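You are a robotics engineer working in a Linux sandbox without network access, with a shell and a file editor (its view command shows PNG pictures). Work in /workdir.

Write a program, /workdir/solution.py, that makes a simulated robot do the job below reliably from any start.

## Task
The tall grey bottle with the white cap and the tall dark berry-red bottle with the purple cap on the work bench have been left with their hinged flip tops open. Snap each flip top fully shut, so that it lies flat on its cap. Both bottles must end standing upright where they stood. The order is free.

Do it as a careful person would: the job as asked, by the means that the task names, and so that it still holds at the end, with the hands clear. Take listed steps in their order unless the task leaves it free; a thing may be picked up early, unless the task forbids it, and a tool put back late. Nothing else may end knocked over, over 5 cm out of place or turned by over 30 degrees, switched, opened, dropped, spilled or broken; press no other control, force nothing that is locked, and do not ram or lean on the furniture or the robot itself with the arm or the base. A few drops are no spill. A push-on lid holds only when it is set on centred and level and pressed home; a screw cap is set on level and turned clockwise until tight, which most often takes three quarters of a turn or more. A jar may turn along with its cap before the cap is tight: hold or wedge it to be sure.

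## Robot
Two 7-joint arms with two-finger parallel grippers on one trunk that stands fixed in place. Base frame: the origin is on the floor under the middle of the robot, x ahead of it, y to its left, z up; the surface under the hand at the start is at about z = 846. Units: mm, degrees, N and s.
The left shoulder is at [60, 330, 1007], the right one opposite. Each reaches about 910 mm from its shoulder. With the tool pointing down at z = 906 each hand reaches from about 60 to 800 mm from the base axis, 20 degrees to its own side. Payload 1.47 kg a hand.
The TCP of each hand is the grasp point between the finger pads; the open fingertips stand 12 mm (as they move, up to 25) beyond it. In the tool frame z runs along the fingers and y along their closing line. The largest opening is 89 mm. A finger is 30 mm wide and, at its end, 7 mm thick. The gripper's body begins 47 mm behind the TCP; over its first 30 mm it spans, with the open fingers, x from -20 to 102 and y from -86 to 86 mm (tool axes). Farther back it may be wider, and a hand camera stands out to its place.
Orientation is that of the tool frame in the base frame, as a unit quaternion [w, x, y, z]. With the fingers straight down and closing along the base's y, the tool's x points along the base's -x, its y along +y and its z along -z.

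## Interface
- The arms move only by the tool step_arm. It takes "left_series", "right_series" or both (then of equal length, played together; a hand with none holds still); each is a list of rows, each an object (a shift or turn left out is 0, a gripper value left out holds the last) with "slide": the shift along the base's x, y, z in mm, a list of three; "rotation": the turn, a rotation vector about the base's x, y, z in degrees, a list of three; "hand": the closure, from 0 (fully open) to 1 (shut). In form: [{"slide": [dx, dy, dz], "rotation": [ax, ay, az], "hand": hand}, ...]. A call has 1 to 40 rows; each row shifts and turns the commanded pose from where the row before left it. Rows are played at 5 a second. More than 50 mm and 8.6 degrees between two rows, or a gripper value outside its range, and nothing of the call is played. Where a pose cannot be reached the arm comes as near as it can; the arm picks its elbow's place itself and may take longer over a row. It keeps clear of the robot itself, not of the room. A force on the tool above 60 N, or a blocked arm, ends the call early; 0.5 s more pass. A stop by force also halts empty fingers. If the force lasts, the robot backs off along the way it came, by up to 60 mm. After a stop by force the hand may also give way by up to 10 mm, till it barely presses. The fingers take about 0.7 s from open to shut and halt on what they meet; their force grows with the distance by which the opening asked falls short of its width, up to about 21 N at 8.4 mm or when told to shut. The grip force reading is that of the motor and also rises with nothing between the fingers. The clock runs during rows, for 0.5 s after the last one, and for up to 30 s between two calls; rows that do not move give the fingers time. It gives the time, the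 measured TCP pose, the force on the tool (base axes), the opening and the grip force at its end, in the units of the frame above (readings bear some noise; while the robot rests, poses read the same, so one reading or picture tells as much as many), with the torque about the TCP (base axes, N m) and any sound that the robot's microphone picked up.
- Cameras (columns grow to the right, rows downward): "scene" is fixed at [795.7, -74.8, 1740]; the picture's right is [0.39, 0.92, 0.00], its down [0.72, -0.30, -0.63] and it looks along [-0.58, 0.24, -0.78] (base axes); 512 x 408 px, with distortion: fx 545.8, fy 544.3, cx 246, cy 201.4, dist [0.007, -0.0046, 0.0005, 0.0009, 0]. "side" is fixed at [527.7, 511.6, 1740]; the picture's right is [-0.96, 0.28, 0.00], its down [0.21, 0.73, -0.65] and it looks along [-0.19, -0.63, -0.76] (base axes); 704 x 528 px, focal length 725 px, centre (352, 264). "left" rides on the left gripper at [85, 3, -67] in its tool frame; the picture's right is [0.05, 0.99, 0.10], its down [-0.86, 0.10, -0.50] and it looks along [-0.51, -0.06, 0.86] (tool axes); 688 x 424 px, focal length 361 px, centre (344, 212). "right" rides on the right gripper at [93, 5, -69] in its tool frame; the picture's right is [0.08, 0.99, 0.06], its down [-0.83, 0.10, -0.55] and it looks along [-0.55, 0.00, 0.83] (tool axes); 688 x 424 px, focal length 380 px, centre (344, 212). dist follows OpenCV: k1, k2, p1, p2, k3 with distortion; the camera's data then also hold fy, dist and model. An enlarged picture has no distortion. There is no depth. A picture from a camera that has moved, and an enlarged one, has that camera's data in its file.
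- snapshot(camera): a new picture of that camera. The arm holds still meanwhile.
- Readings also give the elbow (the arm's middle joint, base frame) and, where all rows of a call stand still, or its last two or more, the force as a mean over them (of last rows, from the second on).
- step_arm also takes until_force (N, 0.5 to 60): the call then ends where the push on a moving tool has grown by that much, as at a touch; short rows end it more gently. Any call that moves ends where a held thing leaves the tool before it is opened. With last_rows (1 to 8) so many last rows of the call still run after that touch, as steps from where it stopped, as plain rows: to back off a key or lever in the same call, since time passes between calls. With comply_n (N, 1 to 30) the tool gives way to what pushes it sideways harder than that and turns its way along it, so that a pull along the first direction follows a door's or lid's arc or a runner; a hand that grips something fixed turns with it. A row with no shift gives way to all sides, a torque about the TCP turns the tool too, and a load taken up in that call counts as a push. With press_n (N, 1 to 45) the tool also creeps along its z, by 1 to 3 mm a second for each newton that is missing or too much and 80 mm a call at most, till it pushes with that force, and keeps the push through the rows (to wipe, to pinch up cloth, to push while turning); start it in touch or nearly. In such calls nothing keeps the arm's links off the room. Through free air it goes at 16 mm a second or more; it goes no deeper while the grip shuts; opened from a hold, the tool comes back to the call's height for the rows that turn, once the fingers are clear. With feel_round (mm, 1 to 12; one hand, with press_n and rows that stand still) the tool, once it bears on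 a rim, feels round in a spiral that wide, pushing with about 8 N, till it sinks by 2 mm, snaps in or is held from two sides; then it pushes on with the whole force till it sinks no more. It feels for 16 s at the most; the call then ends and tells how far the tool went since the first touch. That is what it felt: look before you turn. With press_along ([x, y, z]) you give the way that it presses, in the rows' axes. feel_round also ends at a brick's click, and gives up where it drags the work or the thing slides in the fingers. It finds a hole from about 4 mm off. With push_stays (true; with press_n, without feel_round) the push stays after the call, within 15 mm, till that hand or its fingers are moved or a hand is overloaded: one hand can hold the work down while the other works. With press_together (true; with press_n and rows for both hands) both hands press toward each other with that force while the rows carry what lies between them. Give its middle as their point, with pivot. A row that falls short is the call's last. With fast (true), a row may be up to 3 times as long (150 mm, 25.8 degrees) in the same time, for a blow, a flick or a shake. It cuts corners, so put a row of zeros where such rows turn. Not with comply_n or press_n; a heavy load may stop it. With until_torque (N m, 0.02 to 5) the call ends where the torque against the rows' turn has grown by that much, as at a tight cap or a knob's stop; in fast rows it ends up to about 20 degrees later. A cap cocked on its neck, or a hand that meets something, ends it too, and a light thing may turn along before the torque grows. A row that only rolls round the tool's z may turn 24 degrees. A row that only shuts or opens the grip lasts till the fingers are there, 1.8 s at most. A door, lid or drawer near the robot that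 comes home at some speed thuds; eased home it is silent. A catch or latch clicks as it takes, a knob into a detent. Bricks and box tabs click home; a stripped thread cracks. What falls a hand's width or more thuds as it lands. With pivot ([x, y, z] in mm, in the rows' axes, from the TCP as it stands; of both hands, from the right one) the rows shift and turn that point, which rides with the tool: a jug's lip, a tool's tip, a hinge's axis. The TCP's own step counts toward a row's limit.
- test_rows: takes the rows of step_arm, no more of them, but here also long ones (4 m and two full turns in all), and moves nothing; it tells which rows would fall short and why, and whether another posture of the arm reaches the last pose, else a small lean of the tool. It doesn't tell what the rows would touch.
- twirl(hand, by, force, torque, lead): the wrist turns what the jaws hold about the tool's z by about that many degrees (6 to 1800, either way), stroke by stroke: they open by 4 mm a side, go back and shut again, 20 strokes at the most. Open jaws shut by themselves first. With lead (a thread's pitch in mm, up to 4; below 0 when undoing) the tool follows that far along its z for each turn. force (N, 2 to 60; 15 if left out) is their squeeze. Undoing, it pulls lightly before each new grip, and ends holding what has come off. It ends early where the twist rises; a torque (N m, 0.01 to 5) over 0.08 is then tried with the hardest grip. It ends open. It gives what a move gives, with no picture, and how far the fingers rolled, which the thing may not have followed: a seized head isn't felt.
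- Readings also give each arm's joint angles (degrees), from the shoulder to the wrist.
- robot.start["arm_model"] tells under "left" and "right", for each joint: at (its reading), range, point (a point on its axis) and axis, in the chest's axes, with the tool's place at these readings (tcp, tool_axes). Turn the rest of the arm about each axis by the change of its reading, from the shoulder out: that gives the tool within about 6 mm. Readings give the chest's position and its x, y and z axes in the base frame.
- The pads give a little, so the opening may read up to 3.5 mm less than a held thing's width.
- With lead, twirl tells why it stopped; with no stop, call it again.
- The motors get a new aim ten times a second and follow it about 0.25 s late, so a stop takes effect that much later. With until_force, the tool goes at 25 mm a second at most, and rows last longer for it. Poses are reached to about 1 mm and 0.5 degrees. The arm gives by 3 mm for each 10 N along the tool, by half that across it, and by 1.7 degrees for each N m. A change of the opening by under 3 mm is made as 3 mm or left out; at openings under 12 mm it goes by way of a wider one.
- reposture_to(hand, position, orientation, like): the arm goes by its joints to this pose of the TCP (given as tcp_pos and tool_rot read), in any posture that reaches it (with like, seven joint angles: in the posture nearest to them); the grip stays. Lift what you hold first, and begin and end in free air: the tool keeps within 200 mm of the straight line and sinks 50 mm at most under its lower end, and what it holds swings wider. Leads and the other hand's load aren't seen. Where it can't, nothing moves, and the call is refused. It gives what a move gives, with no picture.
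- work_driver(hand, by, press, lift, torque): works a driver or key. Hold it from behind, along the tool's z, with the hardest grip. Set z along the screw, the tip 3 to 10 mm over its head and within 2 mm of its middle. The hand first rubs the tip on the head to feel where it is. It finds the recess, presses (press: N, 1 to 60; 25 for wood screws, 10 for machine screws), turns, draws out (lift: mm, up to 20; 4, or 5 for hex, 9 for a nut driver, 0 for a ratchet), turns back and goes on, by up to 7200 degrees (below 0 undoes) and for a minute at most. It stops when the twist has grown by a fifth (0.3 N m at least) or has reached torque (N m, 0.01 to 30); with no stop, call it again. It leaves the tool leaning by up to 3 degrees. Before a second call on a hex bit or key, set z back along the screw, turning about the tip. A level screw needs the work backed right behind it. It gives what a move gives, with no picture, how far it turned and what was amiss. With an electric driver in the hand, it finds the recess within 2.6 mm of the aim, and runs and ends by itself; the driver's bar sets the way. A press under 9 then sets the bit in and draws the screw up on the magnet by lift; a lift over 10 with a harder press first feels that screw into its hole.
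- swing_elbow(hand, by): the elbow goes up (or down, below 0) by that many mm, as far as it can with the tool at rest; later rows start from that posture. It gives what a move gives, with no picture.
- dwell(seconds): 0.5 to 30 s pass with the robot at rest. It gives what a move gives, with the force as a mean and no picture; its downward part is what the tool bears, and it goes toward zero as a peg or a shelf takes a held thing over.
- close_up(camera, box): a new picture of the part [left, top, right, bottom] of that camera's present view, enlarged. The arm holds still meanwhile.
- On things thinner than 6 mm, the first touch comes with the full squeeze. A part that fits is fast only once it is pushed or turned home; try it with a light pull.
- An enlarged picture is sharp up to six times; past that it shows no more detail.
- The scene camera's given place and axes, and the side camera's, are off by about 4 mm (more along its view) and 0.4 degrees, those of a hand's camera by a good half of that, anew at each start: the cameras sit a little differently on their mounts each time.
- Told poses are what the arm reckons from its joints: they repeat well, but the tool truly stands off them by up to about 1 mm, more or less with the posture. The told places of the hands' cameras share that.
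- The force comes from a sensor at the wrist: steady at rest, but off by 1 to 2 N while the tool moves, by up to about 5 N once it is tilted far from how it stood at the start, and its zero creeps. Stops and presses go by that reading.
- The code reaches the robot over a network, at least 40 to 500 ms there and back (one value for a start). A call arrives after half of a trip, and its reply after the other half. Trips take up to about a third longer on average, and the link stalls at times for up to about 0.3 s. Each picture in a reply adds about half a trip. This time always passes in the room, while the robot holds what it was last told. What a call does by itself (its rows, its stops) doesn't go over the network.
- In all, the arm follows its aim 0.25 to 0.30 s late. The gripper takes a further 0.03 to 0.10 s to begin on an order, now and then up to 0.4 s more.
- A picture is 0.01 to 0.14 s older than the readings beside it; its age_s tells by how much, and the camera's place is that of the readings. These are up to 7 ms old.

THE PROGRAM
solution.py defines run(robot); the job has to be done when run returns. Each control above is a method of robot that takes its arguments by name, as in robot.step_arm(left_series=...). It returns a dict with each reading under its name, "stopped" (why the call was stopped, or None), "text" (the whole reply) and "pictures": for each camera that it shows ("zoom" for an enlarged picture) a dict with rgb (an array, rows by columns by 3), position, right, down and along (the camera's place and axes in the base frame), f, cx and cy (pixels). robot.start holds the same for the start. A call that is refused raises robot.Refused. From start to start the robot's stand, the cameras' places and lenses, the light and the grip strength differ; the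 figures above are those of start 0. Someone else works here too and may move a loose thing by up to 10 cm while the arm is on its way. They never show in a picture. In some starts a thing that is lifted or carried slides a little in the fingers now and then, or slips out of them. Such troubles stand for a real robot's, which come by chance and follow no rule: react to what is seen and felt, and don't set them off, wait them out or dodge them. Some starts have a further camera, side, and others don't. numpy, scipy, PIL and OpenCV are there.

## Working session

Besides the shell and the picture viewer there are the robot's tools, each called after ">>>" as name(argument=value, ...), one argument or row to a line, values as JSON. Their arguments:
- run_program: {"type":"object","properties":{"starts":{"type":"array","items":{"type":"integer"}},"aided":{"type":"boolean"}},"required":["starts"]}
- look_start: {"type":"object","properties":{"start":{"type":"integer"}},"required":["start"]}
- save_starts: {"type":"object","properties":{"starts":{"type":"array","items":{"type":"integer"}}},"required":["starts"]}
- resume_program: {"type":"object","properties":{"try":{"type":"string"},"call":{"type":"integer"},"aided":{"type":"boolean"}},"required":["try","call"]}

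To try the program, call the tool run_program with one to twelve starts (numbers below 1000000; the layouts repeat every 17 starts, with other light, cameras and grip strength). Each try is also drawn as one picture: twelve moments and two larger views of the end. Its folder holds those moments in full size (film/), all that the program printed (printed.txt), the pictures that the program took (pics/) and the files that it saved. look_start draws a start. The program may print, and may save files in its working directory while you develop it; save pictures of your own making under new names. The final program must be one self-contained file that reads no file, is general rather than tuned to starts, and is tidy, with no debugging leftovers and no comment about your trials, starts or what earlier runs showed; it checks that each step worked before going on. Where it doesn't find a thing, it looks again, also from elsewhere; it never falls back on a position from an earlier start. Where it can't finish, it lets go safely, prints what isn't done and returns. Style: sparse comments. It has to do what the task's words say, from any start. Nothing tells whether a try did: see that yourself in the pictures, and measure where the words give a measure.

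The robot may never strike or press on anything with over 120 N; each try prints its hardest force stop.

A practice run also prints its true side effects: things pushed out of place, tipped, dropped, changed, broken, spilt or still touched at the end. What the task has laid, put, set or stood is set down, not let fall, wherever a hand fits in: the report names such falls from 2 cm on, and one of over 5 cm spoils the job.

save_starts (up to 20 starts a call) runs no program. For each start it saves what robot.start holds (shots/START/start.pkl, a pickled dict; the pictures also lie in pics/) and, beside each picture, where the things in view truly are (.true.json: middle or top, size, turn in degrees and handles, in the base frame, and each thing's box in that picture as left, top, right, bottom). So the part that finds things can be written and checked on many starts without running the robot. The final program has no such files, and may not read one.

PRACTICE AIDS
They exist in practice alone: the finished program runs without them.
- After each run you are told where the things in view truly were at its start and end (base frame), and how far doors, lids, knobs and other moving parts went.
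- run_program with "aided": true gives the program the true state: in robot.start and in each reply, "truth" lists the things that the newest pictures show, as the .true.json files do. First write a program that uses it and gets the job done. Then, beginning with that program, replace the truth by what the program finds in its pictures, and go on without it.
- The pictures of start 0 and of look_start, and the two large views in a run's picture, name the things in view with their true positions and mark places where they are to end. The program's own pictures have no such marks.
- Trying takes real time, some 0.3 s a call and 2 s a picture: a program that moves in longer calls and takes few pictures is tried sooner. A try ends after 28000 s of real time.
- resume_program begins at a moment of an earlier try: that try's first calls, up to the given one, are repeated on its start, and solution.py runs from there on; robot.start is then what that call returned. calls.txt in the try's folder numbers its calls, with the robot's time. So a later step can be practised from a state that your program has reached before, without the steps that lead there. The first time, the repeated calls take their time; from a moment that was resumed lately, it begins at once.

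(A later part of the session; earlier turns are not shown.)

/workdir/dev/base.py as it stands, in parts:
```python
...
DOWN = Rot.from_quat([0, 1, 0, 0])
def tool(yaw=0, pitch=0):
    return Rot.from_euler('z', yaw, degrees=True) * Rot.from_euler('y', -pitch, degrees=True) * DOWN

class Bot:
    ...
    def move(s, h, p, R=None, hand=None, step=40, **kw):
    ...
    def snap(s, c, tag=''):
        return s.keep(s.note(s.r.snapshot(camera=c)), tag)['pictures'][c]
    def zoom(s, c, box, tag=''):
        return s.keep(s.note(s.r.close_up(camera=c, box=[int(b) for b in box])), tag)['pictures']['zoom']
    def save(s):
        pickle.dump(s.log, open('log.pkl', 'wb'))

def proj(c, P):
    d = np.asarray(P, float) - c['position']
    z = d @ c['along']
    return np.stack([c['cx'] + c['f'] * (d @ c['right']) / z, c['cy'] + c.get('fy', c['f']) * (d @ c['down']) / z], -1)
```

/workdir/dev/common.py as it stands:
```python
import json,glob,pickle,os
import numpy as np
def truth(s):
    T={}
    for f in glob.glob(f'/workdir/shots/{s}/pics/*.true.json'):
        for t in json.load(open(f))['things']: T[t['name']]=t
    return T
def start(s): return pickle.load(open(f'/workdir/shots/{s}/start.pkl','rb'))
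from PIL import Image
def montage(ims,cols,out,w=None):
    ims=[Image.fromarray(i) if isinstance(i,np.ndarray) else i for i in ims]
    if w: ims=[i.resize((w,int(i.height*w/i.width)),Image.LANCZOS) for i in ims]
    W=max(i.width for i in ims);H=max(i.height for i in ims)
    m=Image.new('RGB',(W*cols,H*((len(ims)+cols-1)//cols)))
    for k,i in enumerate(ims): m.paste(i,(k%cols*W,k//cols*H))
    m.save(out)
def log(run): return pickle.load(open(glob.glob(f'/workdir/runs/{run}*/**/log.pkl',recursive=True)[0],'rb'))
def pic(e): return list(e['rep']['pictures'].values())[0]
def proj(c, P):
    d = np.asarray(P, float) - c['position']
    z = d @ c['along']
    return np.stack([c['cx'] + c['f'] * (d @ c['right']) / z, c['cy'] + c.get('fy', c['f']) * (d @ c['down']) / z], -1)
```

View /workdir/dev/m.png

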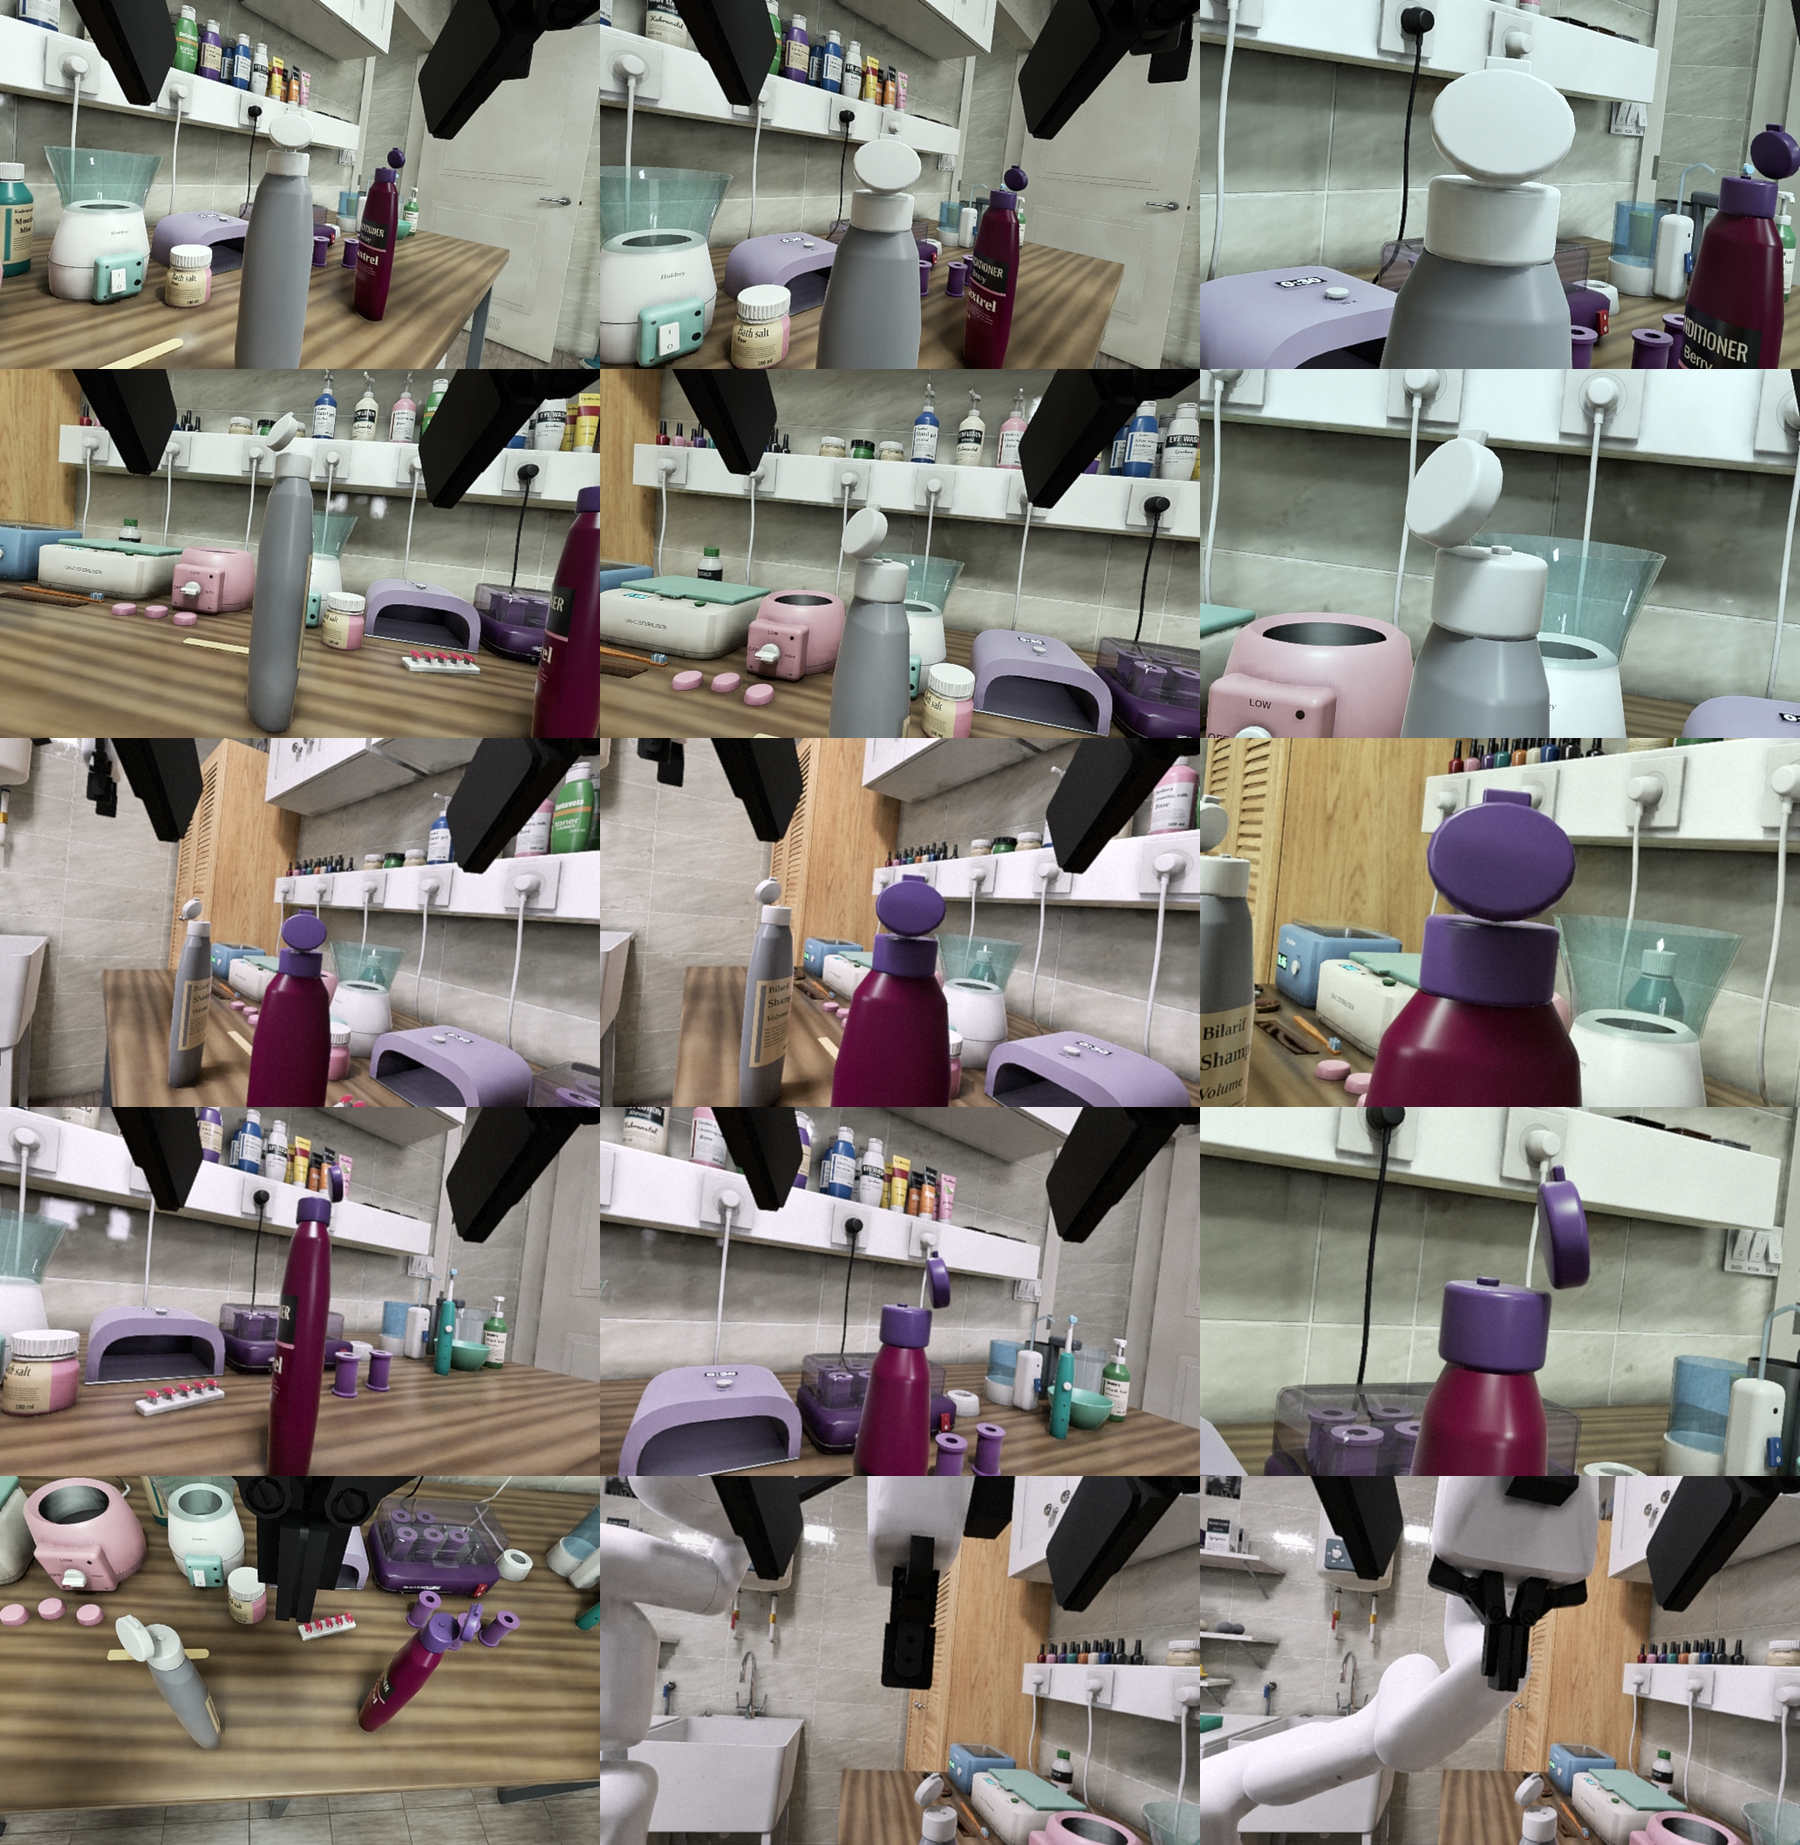

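```bash
cd /workdir; cat dev/base.py > solution.py; cat >> solution.py <<'E'

def run(robot):
    b = Bot(robot)
    try:
        for h, o, n in [('right', 'left', 'conditioner'), ('left', 'right', 'shampoo')]:
            t = b.T[n + ' bottle']; f = b.T[n + ' flip top']
            top = np.array(t['centre'][:2] + [t['foot_top_z'][1]])
            yaw = t['yaw'] - 90
            u = np.array([np.cos(np.radians(yaw)), np.sin(np.radians(yaw)), 0]); Z = np.array([0, 0, 1.])
            b.move(o, [320, 400 if o == 'left' else -400, 1250], DOWN)
            R = tool(yaw)
            def rp(tag, rep):
                c = robot.start['pictures']['side']; x, y = proj(c, top)
                z = b.zoom('side', [x - 44, y - 40, x + 44, y + 26], tag)
                f = b.T[n + ' flip top']; t = b.T[n + ' bottle']
                d = np.array(rep[h + '_tcp_pos']) - top
                print(n, tag, 'u %.1f w %.1f' % (d @ u, d[2]), rep[h + '_force'], rep['stopped'], f['now'], f['pivot'], t['centre'], t['tilt'], [(k, v) for k, v in rep.items() if not k.startswith(('left_', 'right_', 'chest', 'truth', 'pict', 'text', 'time', 'stopped', h + ' joints'))])
            b.move(h, top - 50 * u + 100 * Z, R, hand=1)
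            rp('behind', b.move(h, top - 50 * u + 45 * Z, R))
            for s in [-36, -30, -24, -18, -10, 2]:
                rp('sweep', b.move(h, top + s * u + 45 * Z, R, step=2))
            for w in [40, 36]:
                rp('down', b.move(h, top + 2 * u + w * Z, R, step=1, until_force=10))
            for k in range(3):
                rp('press', b.move(h, top + 2 * u + 15 * Z, R, step=1, until_force=10))
            rp('up', b.move(h, top + 2 * u + 45 * Z, R, step=3))
            rp('up', b.move(h, top + 2 * u + 120 * Z, R))
    finally:
        b.save()
E
```

```text
(no output)
```

>>> run_program(
  starts=[0],
  aided=true,
)

```text
start 0: the program ran to its end; ended at 65 s after 60 calls; force stops 0; side effects: shampoo bottle tipped; shampoo bottle was pushed out of place; picture: runs/003_start0/film.png
truly, at the start (base frame, mm): shampoo flip top middle [458.0, 206.0, 1092.0], turned to 70.1 degrees (shut 0.0, open 150.0); conditioner flip top middle [510.0, -55.0, 1087.0], turned to 75.3 degrees (shut 0.0, open 150.0); conditioner bottle middle [517.0, -41.0, 959.0], turned 155.0 degrees; shampoo bottle middle [469.0, 197.0, 961.0], turned 49.0 degrees
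truly, at the end (base frame, mm): shampoo flip top middle [609.0, -36.0, 878.0], turned to 69.2 degrees (shut 0.0, open 150.0); conditioner flip top middle [517.0, -42.0, 1078.0], turned to 7.3 degrees (shut 0.0, open 150.0); conditioner bottle middle [517.0, -41.0, 959.0], turned 155.0 degrees; lid middle [692.0, 168.0, 915.0], turned -142.0 degrees; shampoo bottle middle [574.0, 90.0, 865.0], turned 16.0 degrees; wooden spatula middle [587.0, 292.0, 848.0], turned -82.0 degrees; steamer mask middle [808.0, 256.0, 1010.0], turned -83.0 degrees; bath salt jar middle [692.0, 168.0, 883.0], turned -142.0 degrees; face steamer switch middle [725.0, 254.0, 881.0], turned to -12.0 degrees (shut -12.0, open 12.0); nail lamp start button middle [802.0, 54.0, 940.0], slid to -0.0 (shut 0.0, open 2.0); wax warmer dial middle [683.0, 438.0, 890.0], turned to 0.0 degrees (shut 0.0, open 180.0); nail tip holder middle [720.0, 61.0, 858.0], turned -90.0 degrees; wax tablet middle [646.0, 418.0, 853.0], turned -85.0 degrees
truly, parts that move: shampoo flip top turns from 0 (shut) to 150 (open) degrees: 70.1 at the start, 69.2 to 70.1 on the way, 69.2 at the end; conditioner flip top turns from 0 (shut) to 150 (open) degrees: 75.3 at the start, 7.1 to 75.3 on the way, 7.3 at the end; nail lamp start button slides from 0 (shut) to 2 (open) mm: -0 at the start, -0 to -0 on the way, -0 at the end; roller set switch turns from -12 (shut) to 12 (open) degrees: -12 at the start, -12 to -12 on the way, -12 at the end; roller set lid turns from 0 (shut) to 105 (open) degrees: -0 at the start, -0 to -0 on the way, -0 at the end; face steamer switch turns from -12 (shut) to 12 (open) degrees: -12 at the start, -12 to -12 on the way, -12 at the end; wax warmer dial turns from 0 (shut) to 180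 (open) degrees: 0 at the start, 0 to 0 on the way, 0 at the end
h as was asked; the commanded pose now lies on the row's line, as far along as the tool got 7.2 [511.0, -55.0, 1072.0] [517.0, -42.0, 959.0] 0 []
conditioner press u 2.0 w 37.1 [-0.4, -0.1, 1.9] stopped in row 8 (right hand): the force on the tool changed by as much as was asked; the commanded pose now lies on the row's line, as far along as the tool got 7.1 [511.0, -54.0, 1072.0] [517.0, -41.0, 959.0] 0 []
conditioner press u 2.6 w 37.2 [0.2, -0.7, 2.3] stopped in row 8 (right hand): the force on the tool changed by as much as was asked; the commanded pose now lies on the row's line, as far along as the tool got 7.1 [511.0, -54.0, 1072.0] [517.0, -41.0, 959.0] 0 []
conditioner up u 1.6 w 44.4 [-0.6, 0.0, -0.2] None 7.3 [511.0, -55.0, 1072.0] [517.0, -41.0, 959.0] 0 []
conditioner up u 0.4 w 49.1 [0.0, -0.1, -0.3] None 7.3 [511.0, -55.0, 1072.0] [517.0, -41.0, 959.0] 0 [('right hand out of reach, approached as far as the arm can', 'row 1 (row 1: joint 7 at its end (1 is at the shoulder); short by 33.0 mm and 1.0 degrees)')]
shampoo behind u -50.9 w 45.8 [-0.5, -0.3, -0.4] None 70.1 [458.0, 207.0, 1077.0] [469.0, 197.0, 961.0] 0 []
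shampoo sweep u -36.4 w 45.0 [0.0, 0.1, 0.4] None 70.1 [458.0, 207.0, 1077.0] [469.0, 197.0, 961.0] 0 []
shampoo sweep u -29.8 w 45.0 [0.1, -0.1, 0.2] None 70.1 [460.0, 205.0, 1077.0] [470.0, 197.0, 962.0] 1 []
shampoo sweep u -23.5 w 45.3 [0.0, -0.2, 0.1] None 70.1 [464.0, 201.0, 1078.0] [472.0, 194.0, 962.0] 2 []
shampoo sweep u -18.2 w 45.4 [0.1, 0.0, -0.1] None 70.1 [468.0, 198.0, 1078.0] [474.0, 193.0, 962.0] 3 []
shampoo sweep u -10.1 w 44.6 [0.2, -0.2, -0.1] None 70.1 [474.0, 192.0, 1079.0] [477.0, 190.0, 962.0] 5 []
shampoo sweep u 1.9 w 44.9 [-0.6, -0.5, -0.1] None 69.2 [630.0, -9.0, 880.0] [572.0, 91.0, 865.0] 90 []
shampoo down u 2.0 w 40.2 [-0.5, -0.3, 0.1] None 69.2 [605.0, -21.0, 879.0] [574.0, 90.0, 865.0] 90 []
shampoo down u 2.0 w 35.7 [0.0, 0.1, -0.1] None 69.2 [605.0, -21.0, 879.0] [574.0, 90.0, 865.0] 90 []
shampoo press u 1.5 w 15.0 [0.0, -0.1, 0.2] None 69.2 [605.0, -21.0, 879.0] [574.0, 90.0, 865.0] 90 []
shampoo press u 2.6 w 14.8 [0.1, -0.2, 0.1] None 69.2 [605.0, -21.0, 879.0] [574.0, 90.0, 865.0] 90 []
shampoo press u 1.6 w 15.0 [0.2, -0.2, 0.3] None 69.2 [605.0, -21.0, 879.0] [574.0, 90.0, 865.0] 90 []
shampoo up u 1.4 w 45.5 [-0.1, -0.2, 0.6] None 69.2 [605.0, -21.0, 879.0] [574.0, 90.0, 865.0] 90 []
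shampoo up u 1.7 w 120.0 [-0.3, -0.2, 0.9] None 69.2 [605.0, -21.0, 879.0] [574.0, 90.0, 865.0] 90 []
```

```bash
cd /workdir; head -12 runs/003_start0/printed.txt | sed 's/the force on the tool changed.*tool got//'; cd dev; python3 -c "
from common import *
L=log('003')
montage([pic(e)['rgb'] for e in L[:21]],7,'m.png',260)"
```

```text
conditioner behind u -49.6 w 47.0 [-0.3, 0.2, 0.3] None 75.3 [511.0, -55.0, 1072.0] [517.0, -41.0, 959.0] 0 []
conditioner sweep u -35.1 w 44.8 [-0.2, 0.1, 0.2] None 75.3 [511.0, -55.0, 1072.0] [517.0, -41.0, 959.0] 0 []
conditioner sweep u -30.8 w 45.2 [-0.4, 0.0, 0.1] None 64.9 [511.0, -55.0, 1072.0] [517.0, -41.0, 959.0] 0 []
conditioner sweep u -23.3 w 44.7 [-0.6, -0.1, 0.0] None 45.8 [511.0, -55.0, 1072.0] [517.0, -41.0, 959.0] 0 []
conditioner sweep u -17.9 w 44.5 [-0.1, -0.4, -0.3] None 35.2 [511.0, -55.0, 1072.0] [517.0, -41.0, 959.0] 0 []
conditioner sweep u -10.1 w 45.5 [0.3, -0.5, 0.0] None 28.0 [511.0, -55.0, 1072.0] [517.0, -41.0, 959.0] 0 []
conditioner sweep u 1.9 w 45.1 [-0.2, -0.1, 0.1] None 25.6 [511.0, -55.0, 1072.0] [517.0, -41.0, 959.0] 0 []
conditioner down u 2.1 w 39.5 [0.2, 0.0, 0.3] None 12.3 [511.0, -55.0, 1072.0] [517.0, -41.0, 959.0] 0 []
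conditioner down u 2.0 w 37.3 [-0.5, -0.2, 1.5] None 7.2 [511.0, -55.0, 1072.0] [517.0, -42.0, 959.0] 0 []
conditioner press u 1.9 w 37.1 [-0.1, 0.1, 1.5] stopped in row 9 (right hand):  7.2 [511.0, -55.0, 1072.0] [517.0, -42.0, 959.0] 0 []
conditioner press u 2.0 w 37.1 [-0.4, -0.1, 1.9] stopped in row 8 (right hand):  7.1 [511.0, -54.0, 1072.0] [517.0, -41.0, 959.0] 0 []
conditioner press u 2.6 w 37.2 [0.2, -0.7, 2.3] stopped in row 8 (right hand):  7.1 [511.0, -54.0, 1072.0] [517.0, -41.0, 959.0] 0 []
```

View /workdir/dev/m.png

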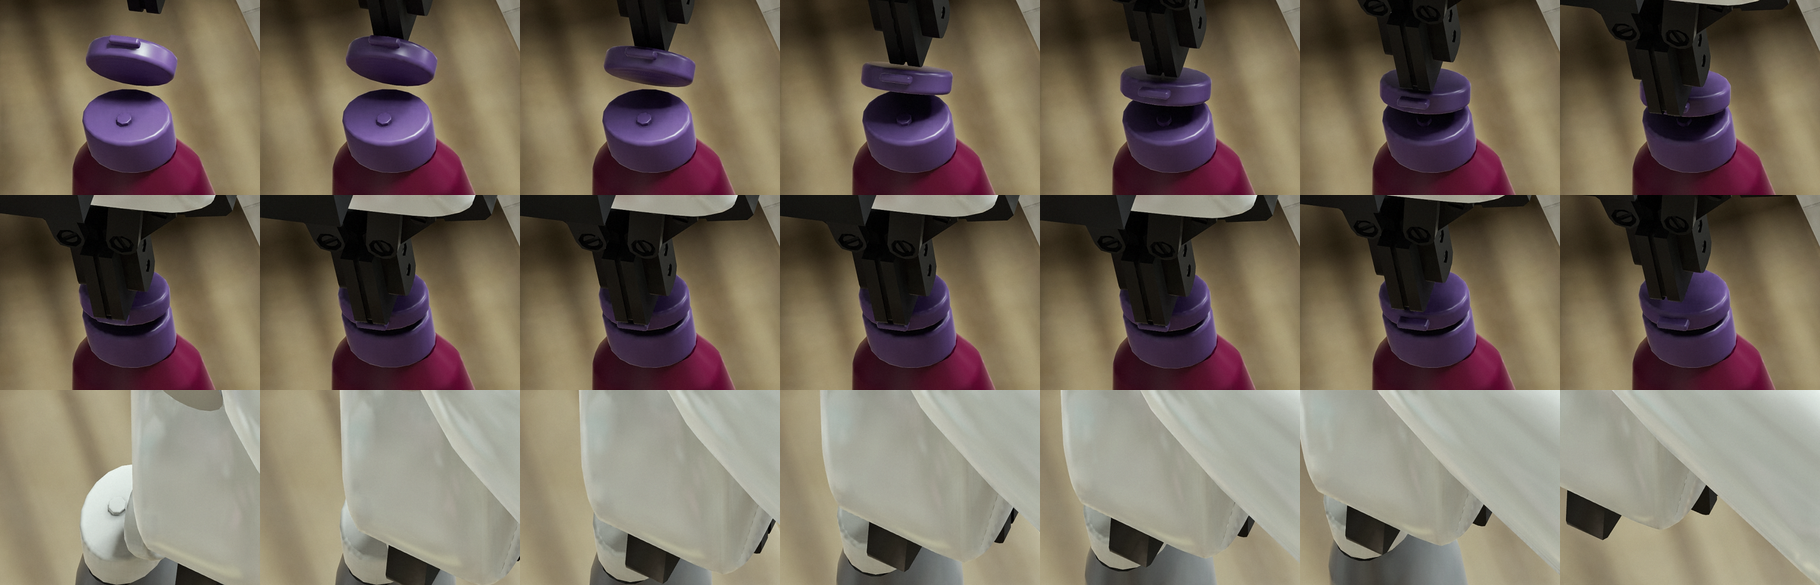

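```bash
cd /workdir; cat dev/base.py > solution.py; cat >> solution.py <<'E'

def hgt(a):
    a = np.radians(a)
    return 0.5 + max(28 * np.sin(a) + 8.5 * np.cos(a), 31.3 * np.sin(a) + 3 * np.cos(a))

def run(robot):
    b = Bot(robot)
    try:
        for h, o, n in [('right', 'left', 'conditioner'), ('left', 'right', 'shampoo')]:
            b.move(o, [320, 350 if o == 'left' else -350, 1250], DOWN)
            b.move(h, [380, 140 if h == 'left' else -100, 1200], DOWN)
            b.snap(h)
            t = b.T[n + ' bottle']; f = b.T[n + ' flip top']
            top = np.array(t['centre'][:2] + [t['foot_top_z'][1]])
            yaw = t['yaw'] - 90
            u = np.array([np.cos(np.radians(yaw)), np.sin(np.radians(yaw)), 0]); Z = np.array([0, 0, 1.])
            R = tool(np.clip(yaw, -40, 70) if h == 'left' else np.clip(yaw, -70, 40))
            p0 = np.array(f['pivot'])
            def rp(tag, rep):
                f = b.T[n + ' flip top']; t = b.T[n + ' bottle']
                d = np.array(rep[h + '_tcp_pos']) - top
                print(n[:4], tag, 'u %.1f w %.1f' % (d @ u, d[2]), rep[h + '_force'], (rep['stopped'] or '')[:17], f['now'], 'shift %.0f' % ((f['pivot'] - p0) @ u), t['tilt'], [(k, v) for k, v in rep.items() if not k.startswith(('left_', 'right_', 'chest', 'truth', 'pict', 'text', 'time', 'stopped', h + ' joints'))])
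            a = f['now']
            s = -14.4 + 28 * np.cos(np.radians(a)) - 8.5 * np.sin(np.radians(a)) + 2
            b.move(h, top + s * u + 70 * Z, R, hand=1)
            rp('above', b.move(h, top + (s - 2) * u + (25 + hgt(a) + 2) * Z, R, step=3))
            b.snap(h)
            while a > 12:
                s += np.radians(8) * hgt(a - 4); a -= 8
                rp('arc %d' % a, b.move(h, top + s * u + (25 + hgt(max(a, 8))) * Z, R, step=2))
            rp('up', b.move(h, top + s * u + 44 * Z, R, step=2))
            rp('mid', b.move(h, top + 3 * u + 44 * Z, R, step=3))
            for k in [10, 15, 20, 25, 30, 35, 40, 50]:
                rp('press %d' % k, b.move(h, top + 3 * u + 15 * Z, R, step=1, until_force=k))
                if b.T[n + ' flip top']['now'] < 2: break
            rp('up', b.move(h, top + 3 * u + 45 * Z, R, step=3))
            rp('up', b.move(h, top + [-100, 0, 70], R))
    finally:
        b.save()
E
```

```text
(no output)
```

>>> run_program(
  starts=[0,2],
  aided=true,
)

```text
start 0: the program ran to its end; ended at 81 s after 45 calls; force stops 0; side effects: none; picture: runs/004_start0/film.png
truly, at the start (base frame, mm): shampoo flip top middle [458.0, 206.0, 1092.0], turned to 70.1 degrees (shut 0.0, open 150.0); conditioner flip top middle [510.0, -55.0, 1087.0], turned to 75.3 degrees (shut 0.0, open 150.0); conditioner bottle middle [517.0, -41.0, 959.0], turned 155.0 degrees; shampoo bottle middle [469.0, 197.0, 961.0], turned 49.0 degrees
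truly, at the end (base frame, mm): shampoo flip top middle [469.0, 197.0, 1081.0], turned to -0.0 degrees (shut 0.0, open 150.0); conditioner flip top middle [517.0, -41.0, 1076.0], turned to -0.0 degrees (shut 0.0, open 150.0); shampoo bottle middle [469.0, 197.0, 961.0], turned 49.0 degrees; conditioner bottle middle [517.0, -41.0, 959.0], turned 155.0 degrees; wooden spatula middle [587.0, 292.0, 848.0], turned -82.0 degrees; lid middle [692.0, 168.0, 915.0], turned -142.0 degrees; bath salt jar middle [692.0, 168.0, 883.0], turned -142.0 degrees; face steamer switch middle [725.0, 254.0, 881.0], turned to -12.0 degrees (shut -12.0, open 12.0)
truly, parts that move: shampoo flip top turns from 0 (shut) to 150 (open) degrees: 70.1 at the start, -0 to 70.1 on the way, -0 at the end; conditioner flip top turns from 0 (shut) to 150 (open) degrees: 75.3 at the start, -0 to 75.3 on the way, -0 at the end; nail lamp start button slides from 0 (shut) to 2 (open) mm: -0 at the start, -0 to -0 on the way, -0 at the end; roller set switch turns from -12 (shut) to 12 (open) degrees: -12 at the start, -12 to -12 on the way, -12 at the end; roller set lid turns from 0 (shut) to 105 (open) degrees: -0 at the start, -0 to -0 on the way, -0 at the end; face steamer switch turns from -12 (shut) to 12 (open) degrees: -12 at the start, -12 to -12 on the way, -12 at the end; wax warmer dial turns from 0 (shut) to 180 (open) degrees: 0 at the start, 0 to 0 on the way, 0 at the end
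cond above u -14.8 w 58.7 [-0.3, -0.1, -0.1]  75.3 shift 0 0 []
cond arc 67 u -9.5 w 55.3 [0.1, -0.1, 0.0]  75.3 shift 0 0 []
cond arc 59 u -4.7 w 54.3 [-0.5, 0.3, 1.2]  73.2 shift 0 0 []
cond arc 51 u -0.5 w 51.4 [-0.2, 0.1, 0.3]  46.7 shift 6 2 []
cond arc 43 u 2.8 w 51.9 [0.1, -0.2, 0.0]  46.7 shift 1 0 []
cond arc 35 u 6.1 w 48.5 [-0.3, -0.2, 0.2]  36.8 shift 0 0 []
cond arc 27 u 9.4 w 45.5 [-0.3, -0.1, 0.3]  27.2 shift 0 0 []
cond arc 19 u 11.4 w 43.2 [-0.2, 0.0, 0.2]  21.0 shift 0 0 []
cond arc 11 u 14.6 w 38.8 [0.4, -0.3, 0.1]  10.7 shift 0 0 []
cond up u 14.3 w 44.6 [0.2, 0.1, 0.4]  10.7 shift 0 0 []
cond mid u 2.4 w 43.3 [-0.2, 0.0, -0.1]  10.7 shift 0 0 []
cond press 10 u 3.3 w 37.0 [0.2, -0.2, 1.5] stopped in row 16 7.1 shift 1 0 []
cond press 15 u 3.7 w 36.9 [-0.5, -0.2, 2.8] stopped in row 13 7.0 shift 1 0 []
cond press 20 u 3.2 w 36.9 [0.5, 0.2, 3.4] stopped in row 16 7.0 shift 0 0 []
cond press 25 u 5.5 w 35.2 [-0.2, -0.2, 0.3] stopped in row 20 2.6 shift 1 0 []
cond press 30 u 5.4 w 34.1 [-0.2, 0.1, 1.0] stopped in row 21 -0.0 shift 0 0 [('heard', 'click')]
cond up u 2.6 w 44.7 [-0.1, -0.4, -0.1]  -0.0 shift 0 0 []
cond up u -42.1 w 68.9 [-0.4, -0.2, -0.1]  -0.0 shift 0 0 []
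sham above u -12.7 w 58.4 [-0.1, -0.1, -0.2]  70.1 shift 0 0 []
sham arc 62 u -6.3 w 54.6 [-0.2, 0.0, 0.5]  69.8 shift 0 0 []
sham arc 54 u -2.9 w 53.4 [-0.1, -0.1, 0.2]  57.9 shift -2 0 []
sham arc 46 u 1.3 w 51.6 [-0.2, 0.3, 0.5]  47.3 shift 0 0 []
sham arc 38 u 4.4 w 49.3 [-0.2, -0.1, 0.3]  38.7 shift 0 0 []
sham arc 30 u 8.2 w 46.8 [-0.2, -0.3, 0.3]  30.9 shift 0 0 []
sham arc 22 u 10.9 w 43.6 [0.0, -0.1, 0.5]  21.7 shift 0 0 []
sham arc 14 u 13.7 w 40.7 [-0.1, -0.1, 0.4]  14.7 shift 0 0 []
sham arc 6 u 14.6 w 38.3 [0.0, 0.0, 0.6]  9.4 shift 0 0 []
sham up u 16.0 w 44.2 [0.2, -0.4, -0.3]  9.4 shift 0 0 []
sham mid u 2.9 w 43.7 [0.0, -0.3, 0.4]  9.4 shift 0 0 []
sham press 10 u 3.6 w 37.3 [0.0, 0.1, 1.9] stopped in row 15 7.1 shift 1 0 []
sham press 15 u 4.1 w 37.3 [0.4, 0.1, 3.1] stopped in row 12 7.0 shift 1 0 []
sham press 20 u 3.6 w 37.3 [-0.1, -0.3, 3.8] stopped in row 14 6.9 shift 0 0 []
sham press 25 u 4.3 w 34.5 [0.1, -1.1, 2.7] stopped in row 19 1.1 shift -1 0 []
sham up u 1.9 w 44.2 [-0.2, -0.9, -0.2]  -0.0 shift 0 0 [('heard', 'click')]
sham up u -75.9 w 70.0 [0.3, -0.3, 0.3]  -0.0 shift 0 0 []

start 2: the program ran to its end; ended at 108 s after 49 calls; force stops 1, the hardest at 62 N; side effects: shampoo bottle tipped; shampoo bottle on the floor; shampoo bottle was pushed out of place; picture: runs/004_start2/film.png
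truly, at the start (base frame, mm): shampoo flip top middle [561.0, 118.0, 1089.0], turned to 76.3 degrees (shut 0.0, open 150.0); conditioner flip top middle [567.0, -118.0, 1084.0], turned to 65.0 degrees (shut 0.0, open 150.0); conditioner bottle middle [579.0, -116.0, 956.0], turned 99.0 degrees; shampoo bottle middle [574.0, 126.0, 958.0], turned 121.0 degrees
truly, at the end (base frame, mm): shampoo flip top middle [223.0, 113.0, 320.0], turned to 0.0 degrees (shut 0.0, open 150.0); conditioner flip top middle [580.0, -116.0, 1074.0], turned to -0.0 degrees (shut 0.0, open 150.0); conditioner bottle middle [580.0, -116.0, 956.0], turned 99.0 degrees; lid middle [766.0, 68.0, 912.0], turned -138.0 degrees; wooden spatula middle [718.0, 189.0, 845.0], turned -135.0 degrees; bath salt jar middle [766.0, 68.0, 880.0], turned -138.0 degrees; nail tip holder middle [733.0, -38.0, 855.0], turned -118.0 degrees; face steamer switch middle [824.0, 138.0, 878.0], turned to -12.0 degrees (shut -12.0, open 12.0); wax tablet middle [764.0, 324.0, 850.0], turned -80.0 degrees; steamer mask middle [907.0, 128.0, 1007.0], turned -92.0 degrees
truly, parts that move: shampoo flip top turns from 0 (shut) to 150 (open) degrees: 76.3 at the start, 0 to 76.3 on the way, 0 at the end; conditioner flip top turns from 0 (shut) to 150 (open) degrees: 65 at the start, -0 to 65 on the way, -0 at the end; nail lamp start button slides from 0 (shut) to 2 (open) mm: -0 at the start, -0 to -0 on the way, -0 at the end; roller set lid turns from 0 (shut) to 105 (open) degrees: -0 at the start, -0 to -0 on the way, -0 at the end; roller set switch turns from -12 (shut) to 12 (open) degrees: -12 at the start, -12 to -12 on the way, -12 at the end; face steamer switch turns from -12 (shut) to 12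 (open) degrees: -12 at the start, -12 to -12 on the way, -12 at the end; wax warmer dial turns from 0 (shut) to 180 (open) degrees: 0 at the start, 0 to 0 on the way, 0 at the end
ift 2 0 []
cond press 40 u 5.6 w 33.8 [-0.7, 0.0, 4.4] stopped in row 8  1.5 shift 1 0 [('stops so far', '1, the hardest at 62 N')]
cond up u 3.1 w 43.8 [0.6, -0.3, -0.4]  -0.0 shift 0 0 [('heard', 'click'), ('stops so far', '1, the hardest at 62 N')]
cond up u -99.5 w 70.1 [0.0, 0.0, 0.4]  -0.0 shift 0 0 [('stops so far', '1, the hardest at 62 N')]
sham above u -15.8 w 59.5 [0.6, -0.3, 0.1]  76.3 shift 0 0 [('stops so far', '1, the hardest at 62 N')]
sham arc 68 u -9.4 w 55.2 [0.1, 0.3, -0.4]  76.3 shift 0 0 [('stops so far', '1, the hardest at 62 N')]
sham arc 60 u -4.9 w 54.7 [0.0, 0.7, 2.6]  68.1 shift -1 0 [('stops so far', '1, the hardest at 62 N')]
sham arc 52 u -1.9 w 52.1 [0.2, 0.0, 0.7]  45.3 shift 5 1 [('stops so far', '1, the hardest at 62 N')]
sham arc 44 u 1.9 w 51.4 [0.2, -0.3, 0.1]  43.9 shift 1 1 [('stops so far', '1, the hardest at 62 N')]
sham arc 36 u 6.2 w 49.1 [0.6, 0.3, 0.0]  36.0 shift -1 0 [('stops so far', '1, the hardest at 62 N')]
sham arc 28 u 8.7 w 46.9 [0.8, -0.1, 0.6]  29.8 shift -1 0 [('stops so far', '1, the hardest at 62 N')]
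sham arc 20 u 11.6 w 42.2 [0.2, 0.3, 0.4]  16.3 shift 1 0 [('stops so far', '1, the hardest at 62 N')]
sham arc 12 u 14.2 w 40.4 [0.2, -0.1, 0.5]  12.9 shift -1 0 [('stops so far', '1, the hardest at 62 N')]
sham arc 4 u 15.7 w 37.8 [0.2, -0.4, 0.5]  7.3 shift -1 0 [('stops so far', '1, the hardest at 62 N')]
sham up u 16.0 w 44.5 [0.3, 0.1, 0.2]  7.3 shift -1 0 [('stops so far', '1, the hardest at 62 N')]
sham mid u 2.7 w 43.5 [0.1, 0.2, 0.4]  7.3 shift -1 0 [('stops so far', '1, the hardest at 62 N')]
sham press 10 u 2.9 w 37.8 [-0.4, -0.4, 1.4] stopped in row 16 7.2 shift 0 0 [('stops so far', '1, the hardest at 62 N')]
sham press 15 u 4.0 w 37.4 [0.5, 0.5, 3.3] stopped in row 14 7.1 shift 1 0 [('stops so far', '1, the hardest at 62 N')]
sham press 20 u 3.4 w 37.4 [0.1, 0.2, 3.4] stopped in row 19 7.1 shift 0 0 [('stops so far', '1, the hardest at 62 N')]
sham press 25 u 4.4 w 37.3 [-0.3, 0.2, 3.6] stopped in row 22 7.1 shift 1 0 [('stops so far', '1, the hardest at 62 N')]
sham press 30 u 3.8 w 36.4 [-0.5, 1.2, 29.9]  5.6 shift 0 0 [('stops so far', '1, the hardest at 62 N')]
sham press 35 u 4.8 w 34.3 [-1.3, 1.8, 55.8]  1.4 shift 0 0 [('stops so far', '1, the hardest at 62 N')]
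sham up u 3.7 w 34.2 [3.7, 0.3, 42.2]  1.1 shift -1 0 [('stops so far', '1, the hardest at 62 N')]
sham up u -88.8 w 37.4 [0.1, 0.5, 0.3]  0.0 shift -115 0 [('heard', 'click'), ('stops so far', '1, the hardest at 62 N')]
```

```bash
cd /workdir; cat runs/00[45]*/printed.txt
```

```text
cond above u -14.8 w 58.7 [-0.3, -0.1, -0.1]  75.3 shift 0 0 []
cond arc 67 u -9.5 w 55.3 [0.1, -0.1, 0.0]  75.3 shift 0 0 []
cond arc 59 u -4.7 w 54.3 [-0.5, 0.3, 1.2]  73.2 shift 0 0 []
cond arc 51 u -0.5 w 51.4 [-0.2, 0.1, 0.3]  46.7 shift 6 2 []
cond arc 43 u 2.8 w 51.9 [0.1, -0.2, 0.0]  46.7 shift 1 0 []
cond arc 35 u 6.1 w 48.5 [-0.3, -0.2, 0.2]  36.8 shift 0 0 []
cond arc 27 u 9.4 w 45.5 [-0.3, -0.1, 0.3]  27.2 shift 0 0 []
cond arc 19 u 11.4 w 43.2 [-0.2, 0.0, 0.2]  21.0 shift 0 0 []
cond arc 11 u 14.6 w 38.8 [0.4, -0.3, 0.1]  10.7 shift 0 0 []
cond up u 14.3 w 44.6 [0.2, 0.1, 0.4]  10.7 shift 0 0 []
cond mid u 2.4 w 43.3 [-0.2, 0.0, -0.1]  10.7 shift 0 0 []
cond press 10 u 3.3 w 37.0 [0.2, -0.2, 1.5] stopped in row 16 7.1 shift 1 0 []
cond press 15 u 3.7 w 36.9 [-0.5, -0.2, 2.8] stopped in row 13 7.0 shift 1 0 []
cond press 20 u 3.2 w 36.9 [0.5, 0.2, 3.4] stopped in row 16 7.0 shift 0 0 []
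cond press 25 u 5.5 w 35.2 [-0.2, -0.2, 0.3] stopped in row 20 2.6 shift 1 0 []
cond press 30 u 5.4 w 34.1 [-0.2, 0.1, 1.0] stopped in row 21 -0.0 shift 0 0 [('heard', 'click')]
cond up u 2.6 w 44.7 [-0.1, -0.4, -0.1]  -0.0 shift 0 0 []
cond up u -42.1 w 68.9 [-0.4, -0.2, -0.1]  -0.0 shift 0 0 []
sham above u -12.7 w 58.4 [-0.1, -0.1, -0.2]  70.1 shift 0 0 []
sham arc 62 u -6.3 w 54.6 [-0.2, 0.0, 0.5]  69.8 shift 0 0 []
sham arc 54 u -2.9 w 53.4 [-0.1, -0.1, 0.2]  57.9 shift -2 0 []
sham arc 46 u 1.3 w 51.6 [-0.2, 0.3, 0.5]  47.3 shift 0 0 []
sham arc 38 u 4.4 w 49.3 [-0.2, -0.1, 0.3]  38.7 shift 0 0 []
sham arc 30 u 8.2 w 46.8 [-0.2, -0.3, 0.3]  30.9 shift 0 0 []
sham arc 22 u 10.9 w 43.6 [0.0, -0.1, 0.5]  21.7 shift 0 0 []
sham arc 14 u 13.7 w 40.7 [-0.1, -0.1, 0.4]  14.7 shift 0 0 []
sham arc 6 u 14.6 w 38.3 [0.0, 0.0, 0.6]  9.4 shift 0 0 []
sham up u 16.0 w 44.2 [0.2, -0.4, -0.3]  9.4 shift 0 0 []
sham mid u 2.9 w 43.7 [0.0, -0.3, 0.4]  9.4 shift 0 0 []
sham press 10 u 3.6 w 37.3 [0.0, 0.1, 1.9] stopped in row 15 7.1 shift 1 0 []
sham press 15 u 4.1 w 37.3 [0.4, 0.1, 3.1] stopped in row 12 7.0 shift 1 0 []
sham press 20 u 3.6 w 37.3 [-0.1, -0.3, 3.8] stopped in row 14 6.9 shift 0 0 []
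sham press 25 u 4.3 w 34.5 [0.1, -1.1, 2.7] stopped in row 19 1.1 shift -1 0 []
sham up u 1.9 w 44.2 [-0.2, -0.9, -0.2]  -0.0 shift 0 0 [('heard', 'click')]
sham up u -75.9 w 70.0 [0.3, -0.3, 0.3]  -0.0 shift 0 0 []
cond above u -9.2 w 55.8 [0.7, 0.0, 0.2]  65.0 shift 0 0 []
cond arc 57 u -4.5 w 53.8 [0.3, -0.2, 0.0]  65.0 shift 0 0 []
cond arc 49 u 0.7 w 52.3 [-0.1, -0.2, -0.2]  56.1 shift 0 0 []
cond arc 41 u 2.3 w 50.0 [0.2, -0.2, 0.5]  43.7 shift -2 1 []
cond arc 33 u 6.9 w 47.8 [-0.1, -0.5, -0.3]  35.6 shift 0 0 []
cond arc 25 u 10.3 w 45.4 [-0.2, 0.2, 0.0]  28.7 shift 0 0 []
cond arc 17 u 11.7 w 42.1 [-0.6, 0.2, -0.2]  19.0 shift 1 0 []
cond arc 9 u 14.3 w 37.6 [0.2, -0.1, -0.1]  8.9 shift 0 0 []
cond up u 14.9 w 43.9 [-0.4, -0.2, -0.3]  8.9 shift 0 0 []
cond mid u 2.7 w 44.9 [0.1, -0.2, -0.2]  8.9 shift 0 0 []
cond press 10 u 3.0 w 36.6 [-0.1, 0.0, 1.9] stopped in row 18 7.2 shift 0 0 []
cond press 15 u 3.2 w 36.6 [-0.3, -0.2, 2.7] stopped in row 15 7.1 shift 0 0 []
cond press 20 u 4.2 w 36.5 [0.0, 0.2, 2.0] stopped in row 19 7.2 shift 1 0 []
cond press 25 u 3.7 w 36.3 [-0.1, -0.2, 2.9] stopped in row 22 7.1 shift 1 0 []
cond press 30 u 5.8 w 35.4 [-0.3, -1.1, 29.3]  5.6 shift 3 1 []
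cond press 35 u 5.7 w 33.8 [-0.8, -1.8, 52.8]  2.9 shift 2 0 []
cond press 40 u 5.6 w 33.8 [-0.7, 0.0, 4.4] stopped in row 8  1.5 shift 1 0 [('stops so far', '1, the hardest at 62 N')]
cond up u 3.1 w 43.8 [0.6, -0.3, -0.4]  -0.0 shift 0 0 [('heard', 'click'), ('stops so far', '1, the hardest at 62 N')]
cond up u -99.5 w 70.1 [0.0, 0.0, 0.4]  -0.0 shift 0 0 [('stops so far', '1, the hardest at 62 N')]
sham above u -15.8 w 59.5 [0.6, -0.3, 0.1]  76.3 shift 0 0 [('stops so far', '1, the hardest at 62 N')]
sham arc 68 u -9.4 w 55.2 [0.1, 0.3, -0.4]  76.3 shift 0 0 [('stops so far', '1, the hardest at 62 N')]
sham arc 60 u -4.9 w 54.7 [0.0, 0.7, 2.6]  68.1 shift -1 0 [('stops so far', '1, the hardest at 62 N')]
sham arc 52 u -1.9 w 52.1 [0.2, 0.0, 0.7]  45.3 shift 5 1 [('stops so far', '1, the hardest at 62 N')]
sham arc 44 u 1.9 w 51.4 [0.2, -0.3, 0.1]  43.9 shift 1 1 [('stops so far', '1, the hardest at 62 N')]
sham arc 36 u 6.2 w 49.1 [0.6, 0.3, 0.0]  36.0 shift -1 0 [('stops so far', '1, the hardest at 62 N')]
sham arc 28 u 8.7 w 46.9 [0.8, -0.1, 0.6]  29.8 shift -1 0 [('stops so far', '1, the hardest at 62 N')]
sham arc 20 u 11.6 w 42.2 [0.2, 0.3, 0.4]  16.3 shift 1 0 [('stops so far', '1, the hardest at 62 N')]
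sham arc 12 u 14.2 w 40.4 [0.2, -0.1, 0.5]  12.9 shift -1 0 [('stops so far', '1, the hardest at 62 N')]
sham arc 4 u 15.7 w 37.8 [0.2, -0.4, 0.5]  7.3 shift -1 0 [('stops so far', '1, the hardest at 62 N')]
sham up u 16.0 w 44.5 [0.3, 0.1, 0.2]  7.3 shift -1 0 [('stops so far', '1, the hardest at 62 N')]
sham mid u 2.7 w 43.5 [0.1, 0.2, 0.4]  7.3 shift -1 0 [('stops so far', '1, the hardest at 62 N')]
sham press 10 u 2.9 w 37.8 [-0.4, -0.4, 1.4] stopped in row 16 7.2 shift 0 0 [('stops so far', '1, the hardest at 62 N')]
sham press 15 u 4.0 w 37.4 [0.5, 0.5, 3.3] stopped in row 14 7.1 shift 1 0 [('stops so far', '1, the hardest at 62 N')]
sham press 20 u 3.4 w 37.4 [0.1, 0.2, 3.4] stopped in row 19 7.1 shift 0 0 [('stops so far', '1, the hardest at 62 N')]
sham press 25 u 4.4 w 37.3 [-0.3, 0.2, 3.6] stopped in row 22 7.1 shift 1 0 [('stops so far', '1, the hardest at 62 N')]
sham press 30 u 3.8 w 36.4 [-0.5, 1.2, 29.9]  5.6 shift 0 0 [('stops so far', '1, the hardest at 62 N')]
sham press 35 u 4.8 w 34.3 [-1.3, 1.8, 55.8]  1.4 shift 0 0 [('stops so far', '1, the hardest at 62 N')]
sham up u 3.7 w 34.2 [3.7, 0.3, 42.2]  1.1 shift -1 0 [('stops so far', '1, the hardest at 62 N')]
sham up u -88.8 w 37.4 [0.1, 0.5, 0.3]  0.0 shift -115 0 [('heard', 'click'), ('stops so far', '1, the hardest at 62 N')]
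```

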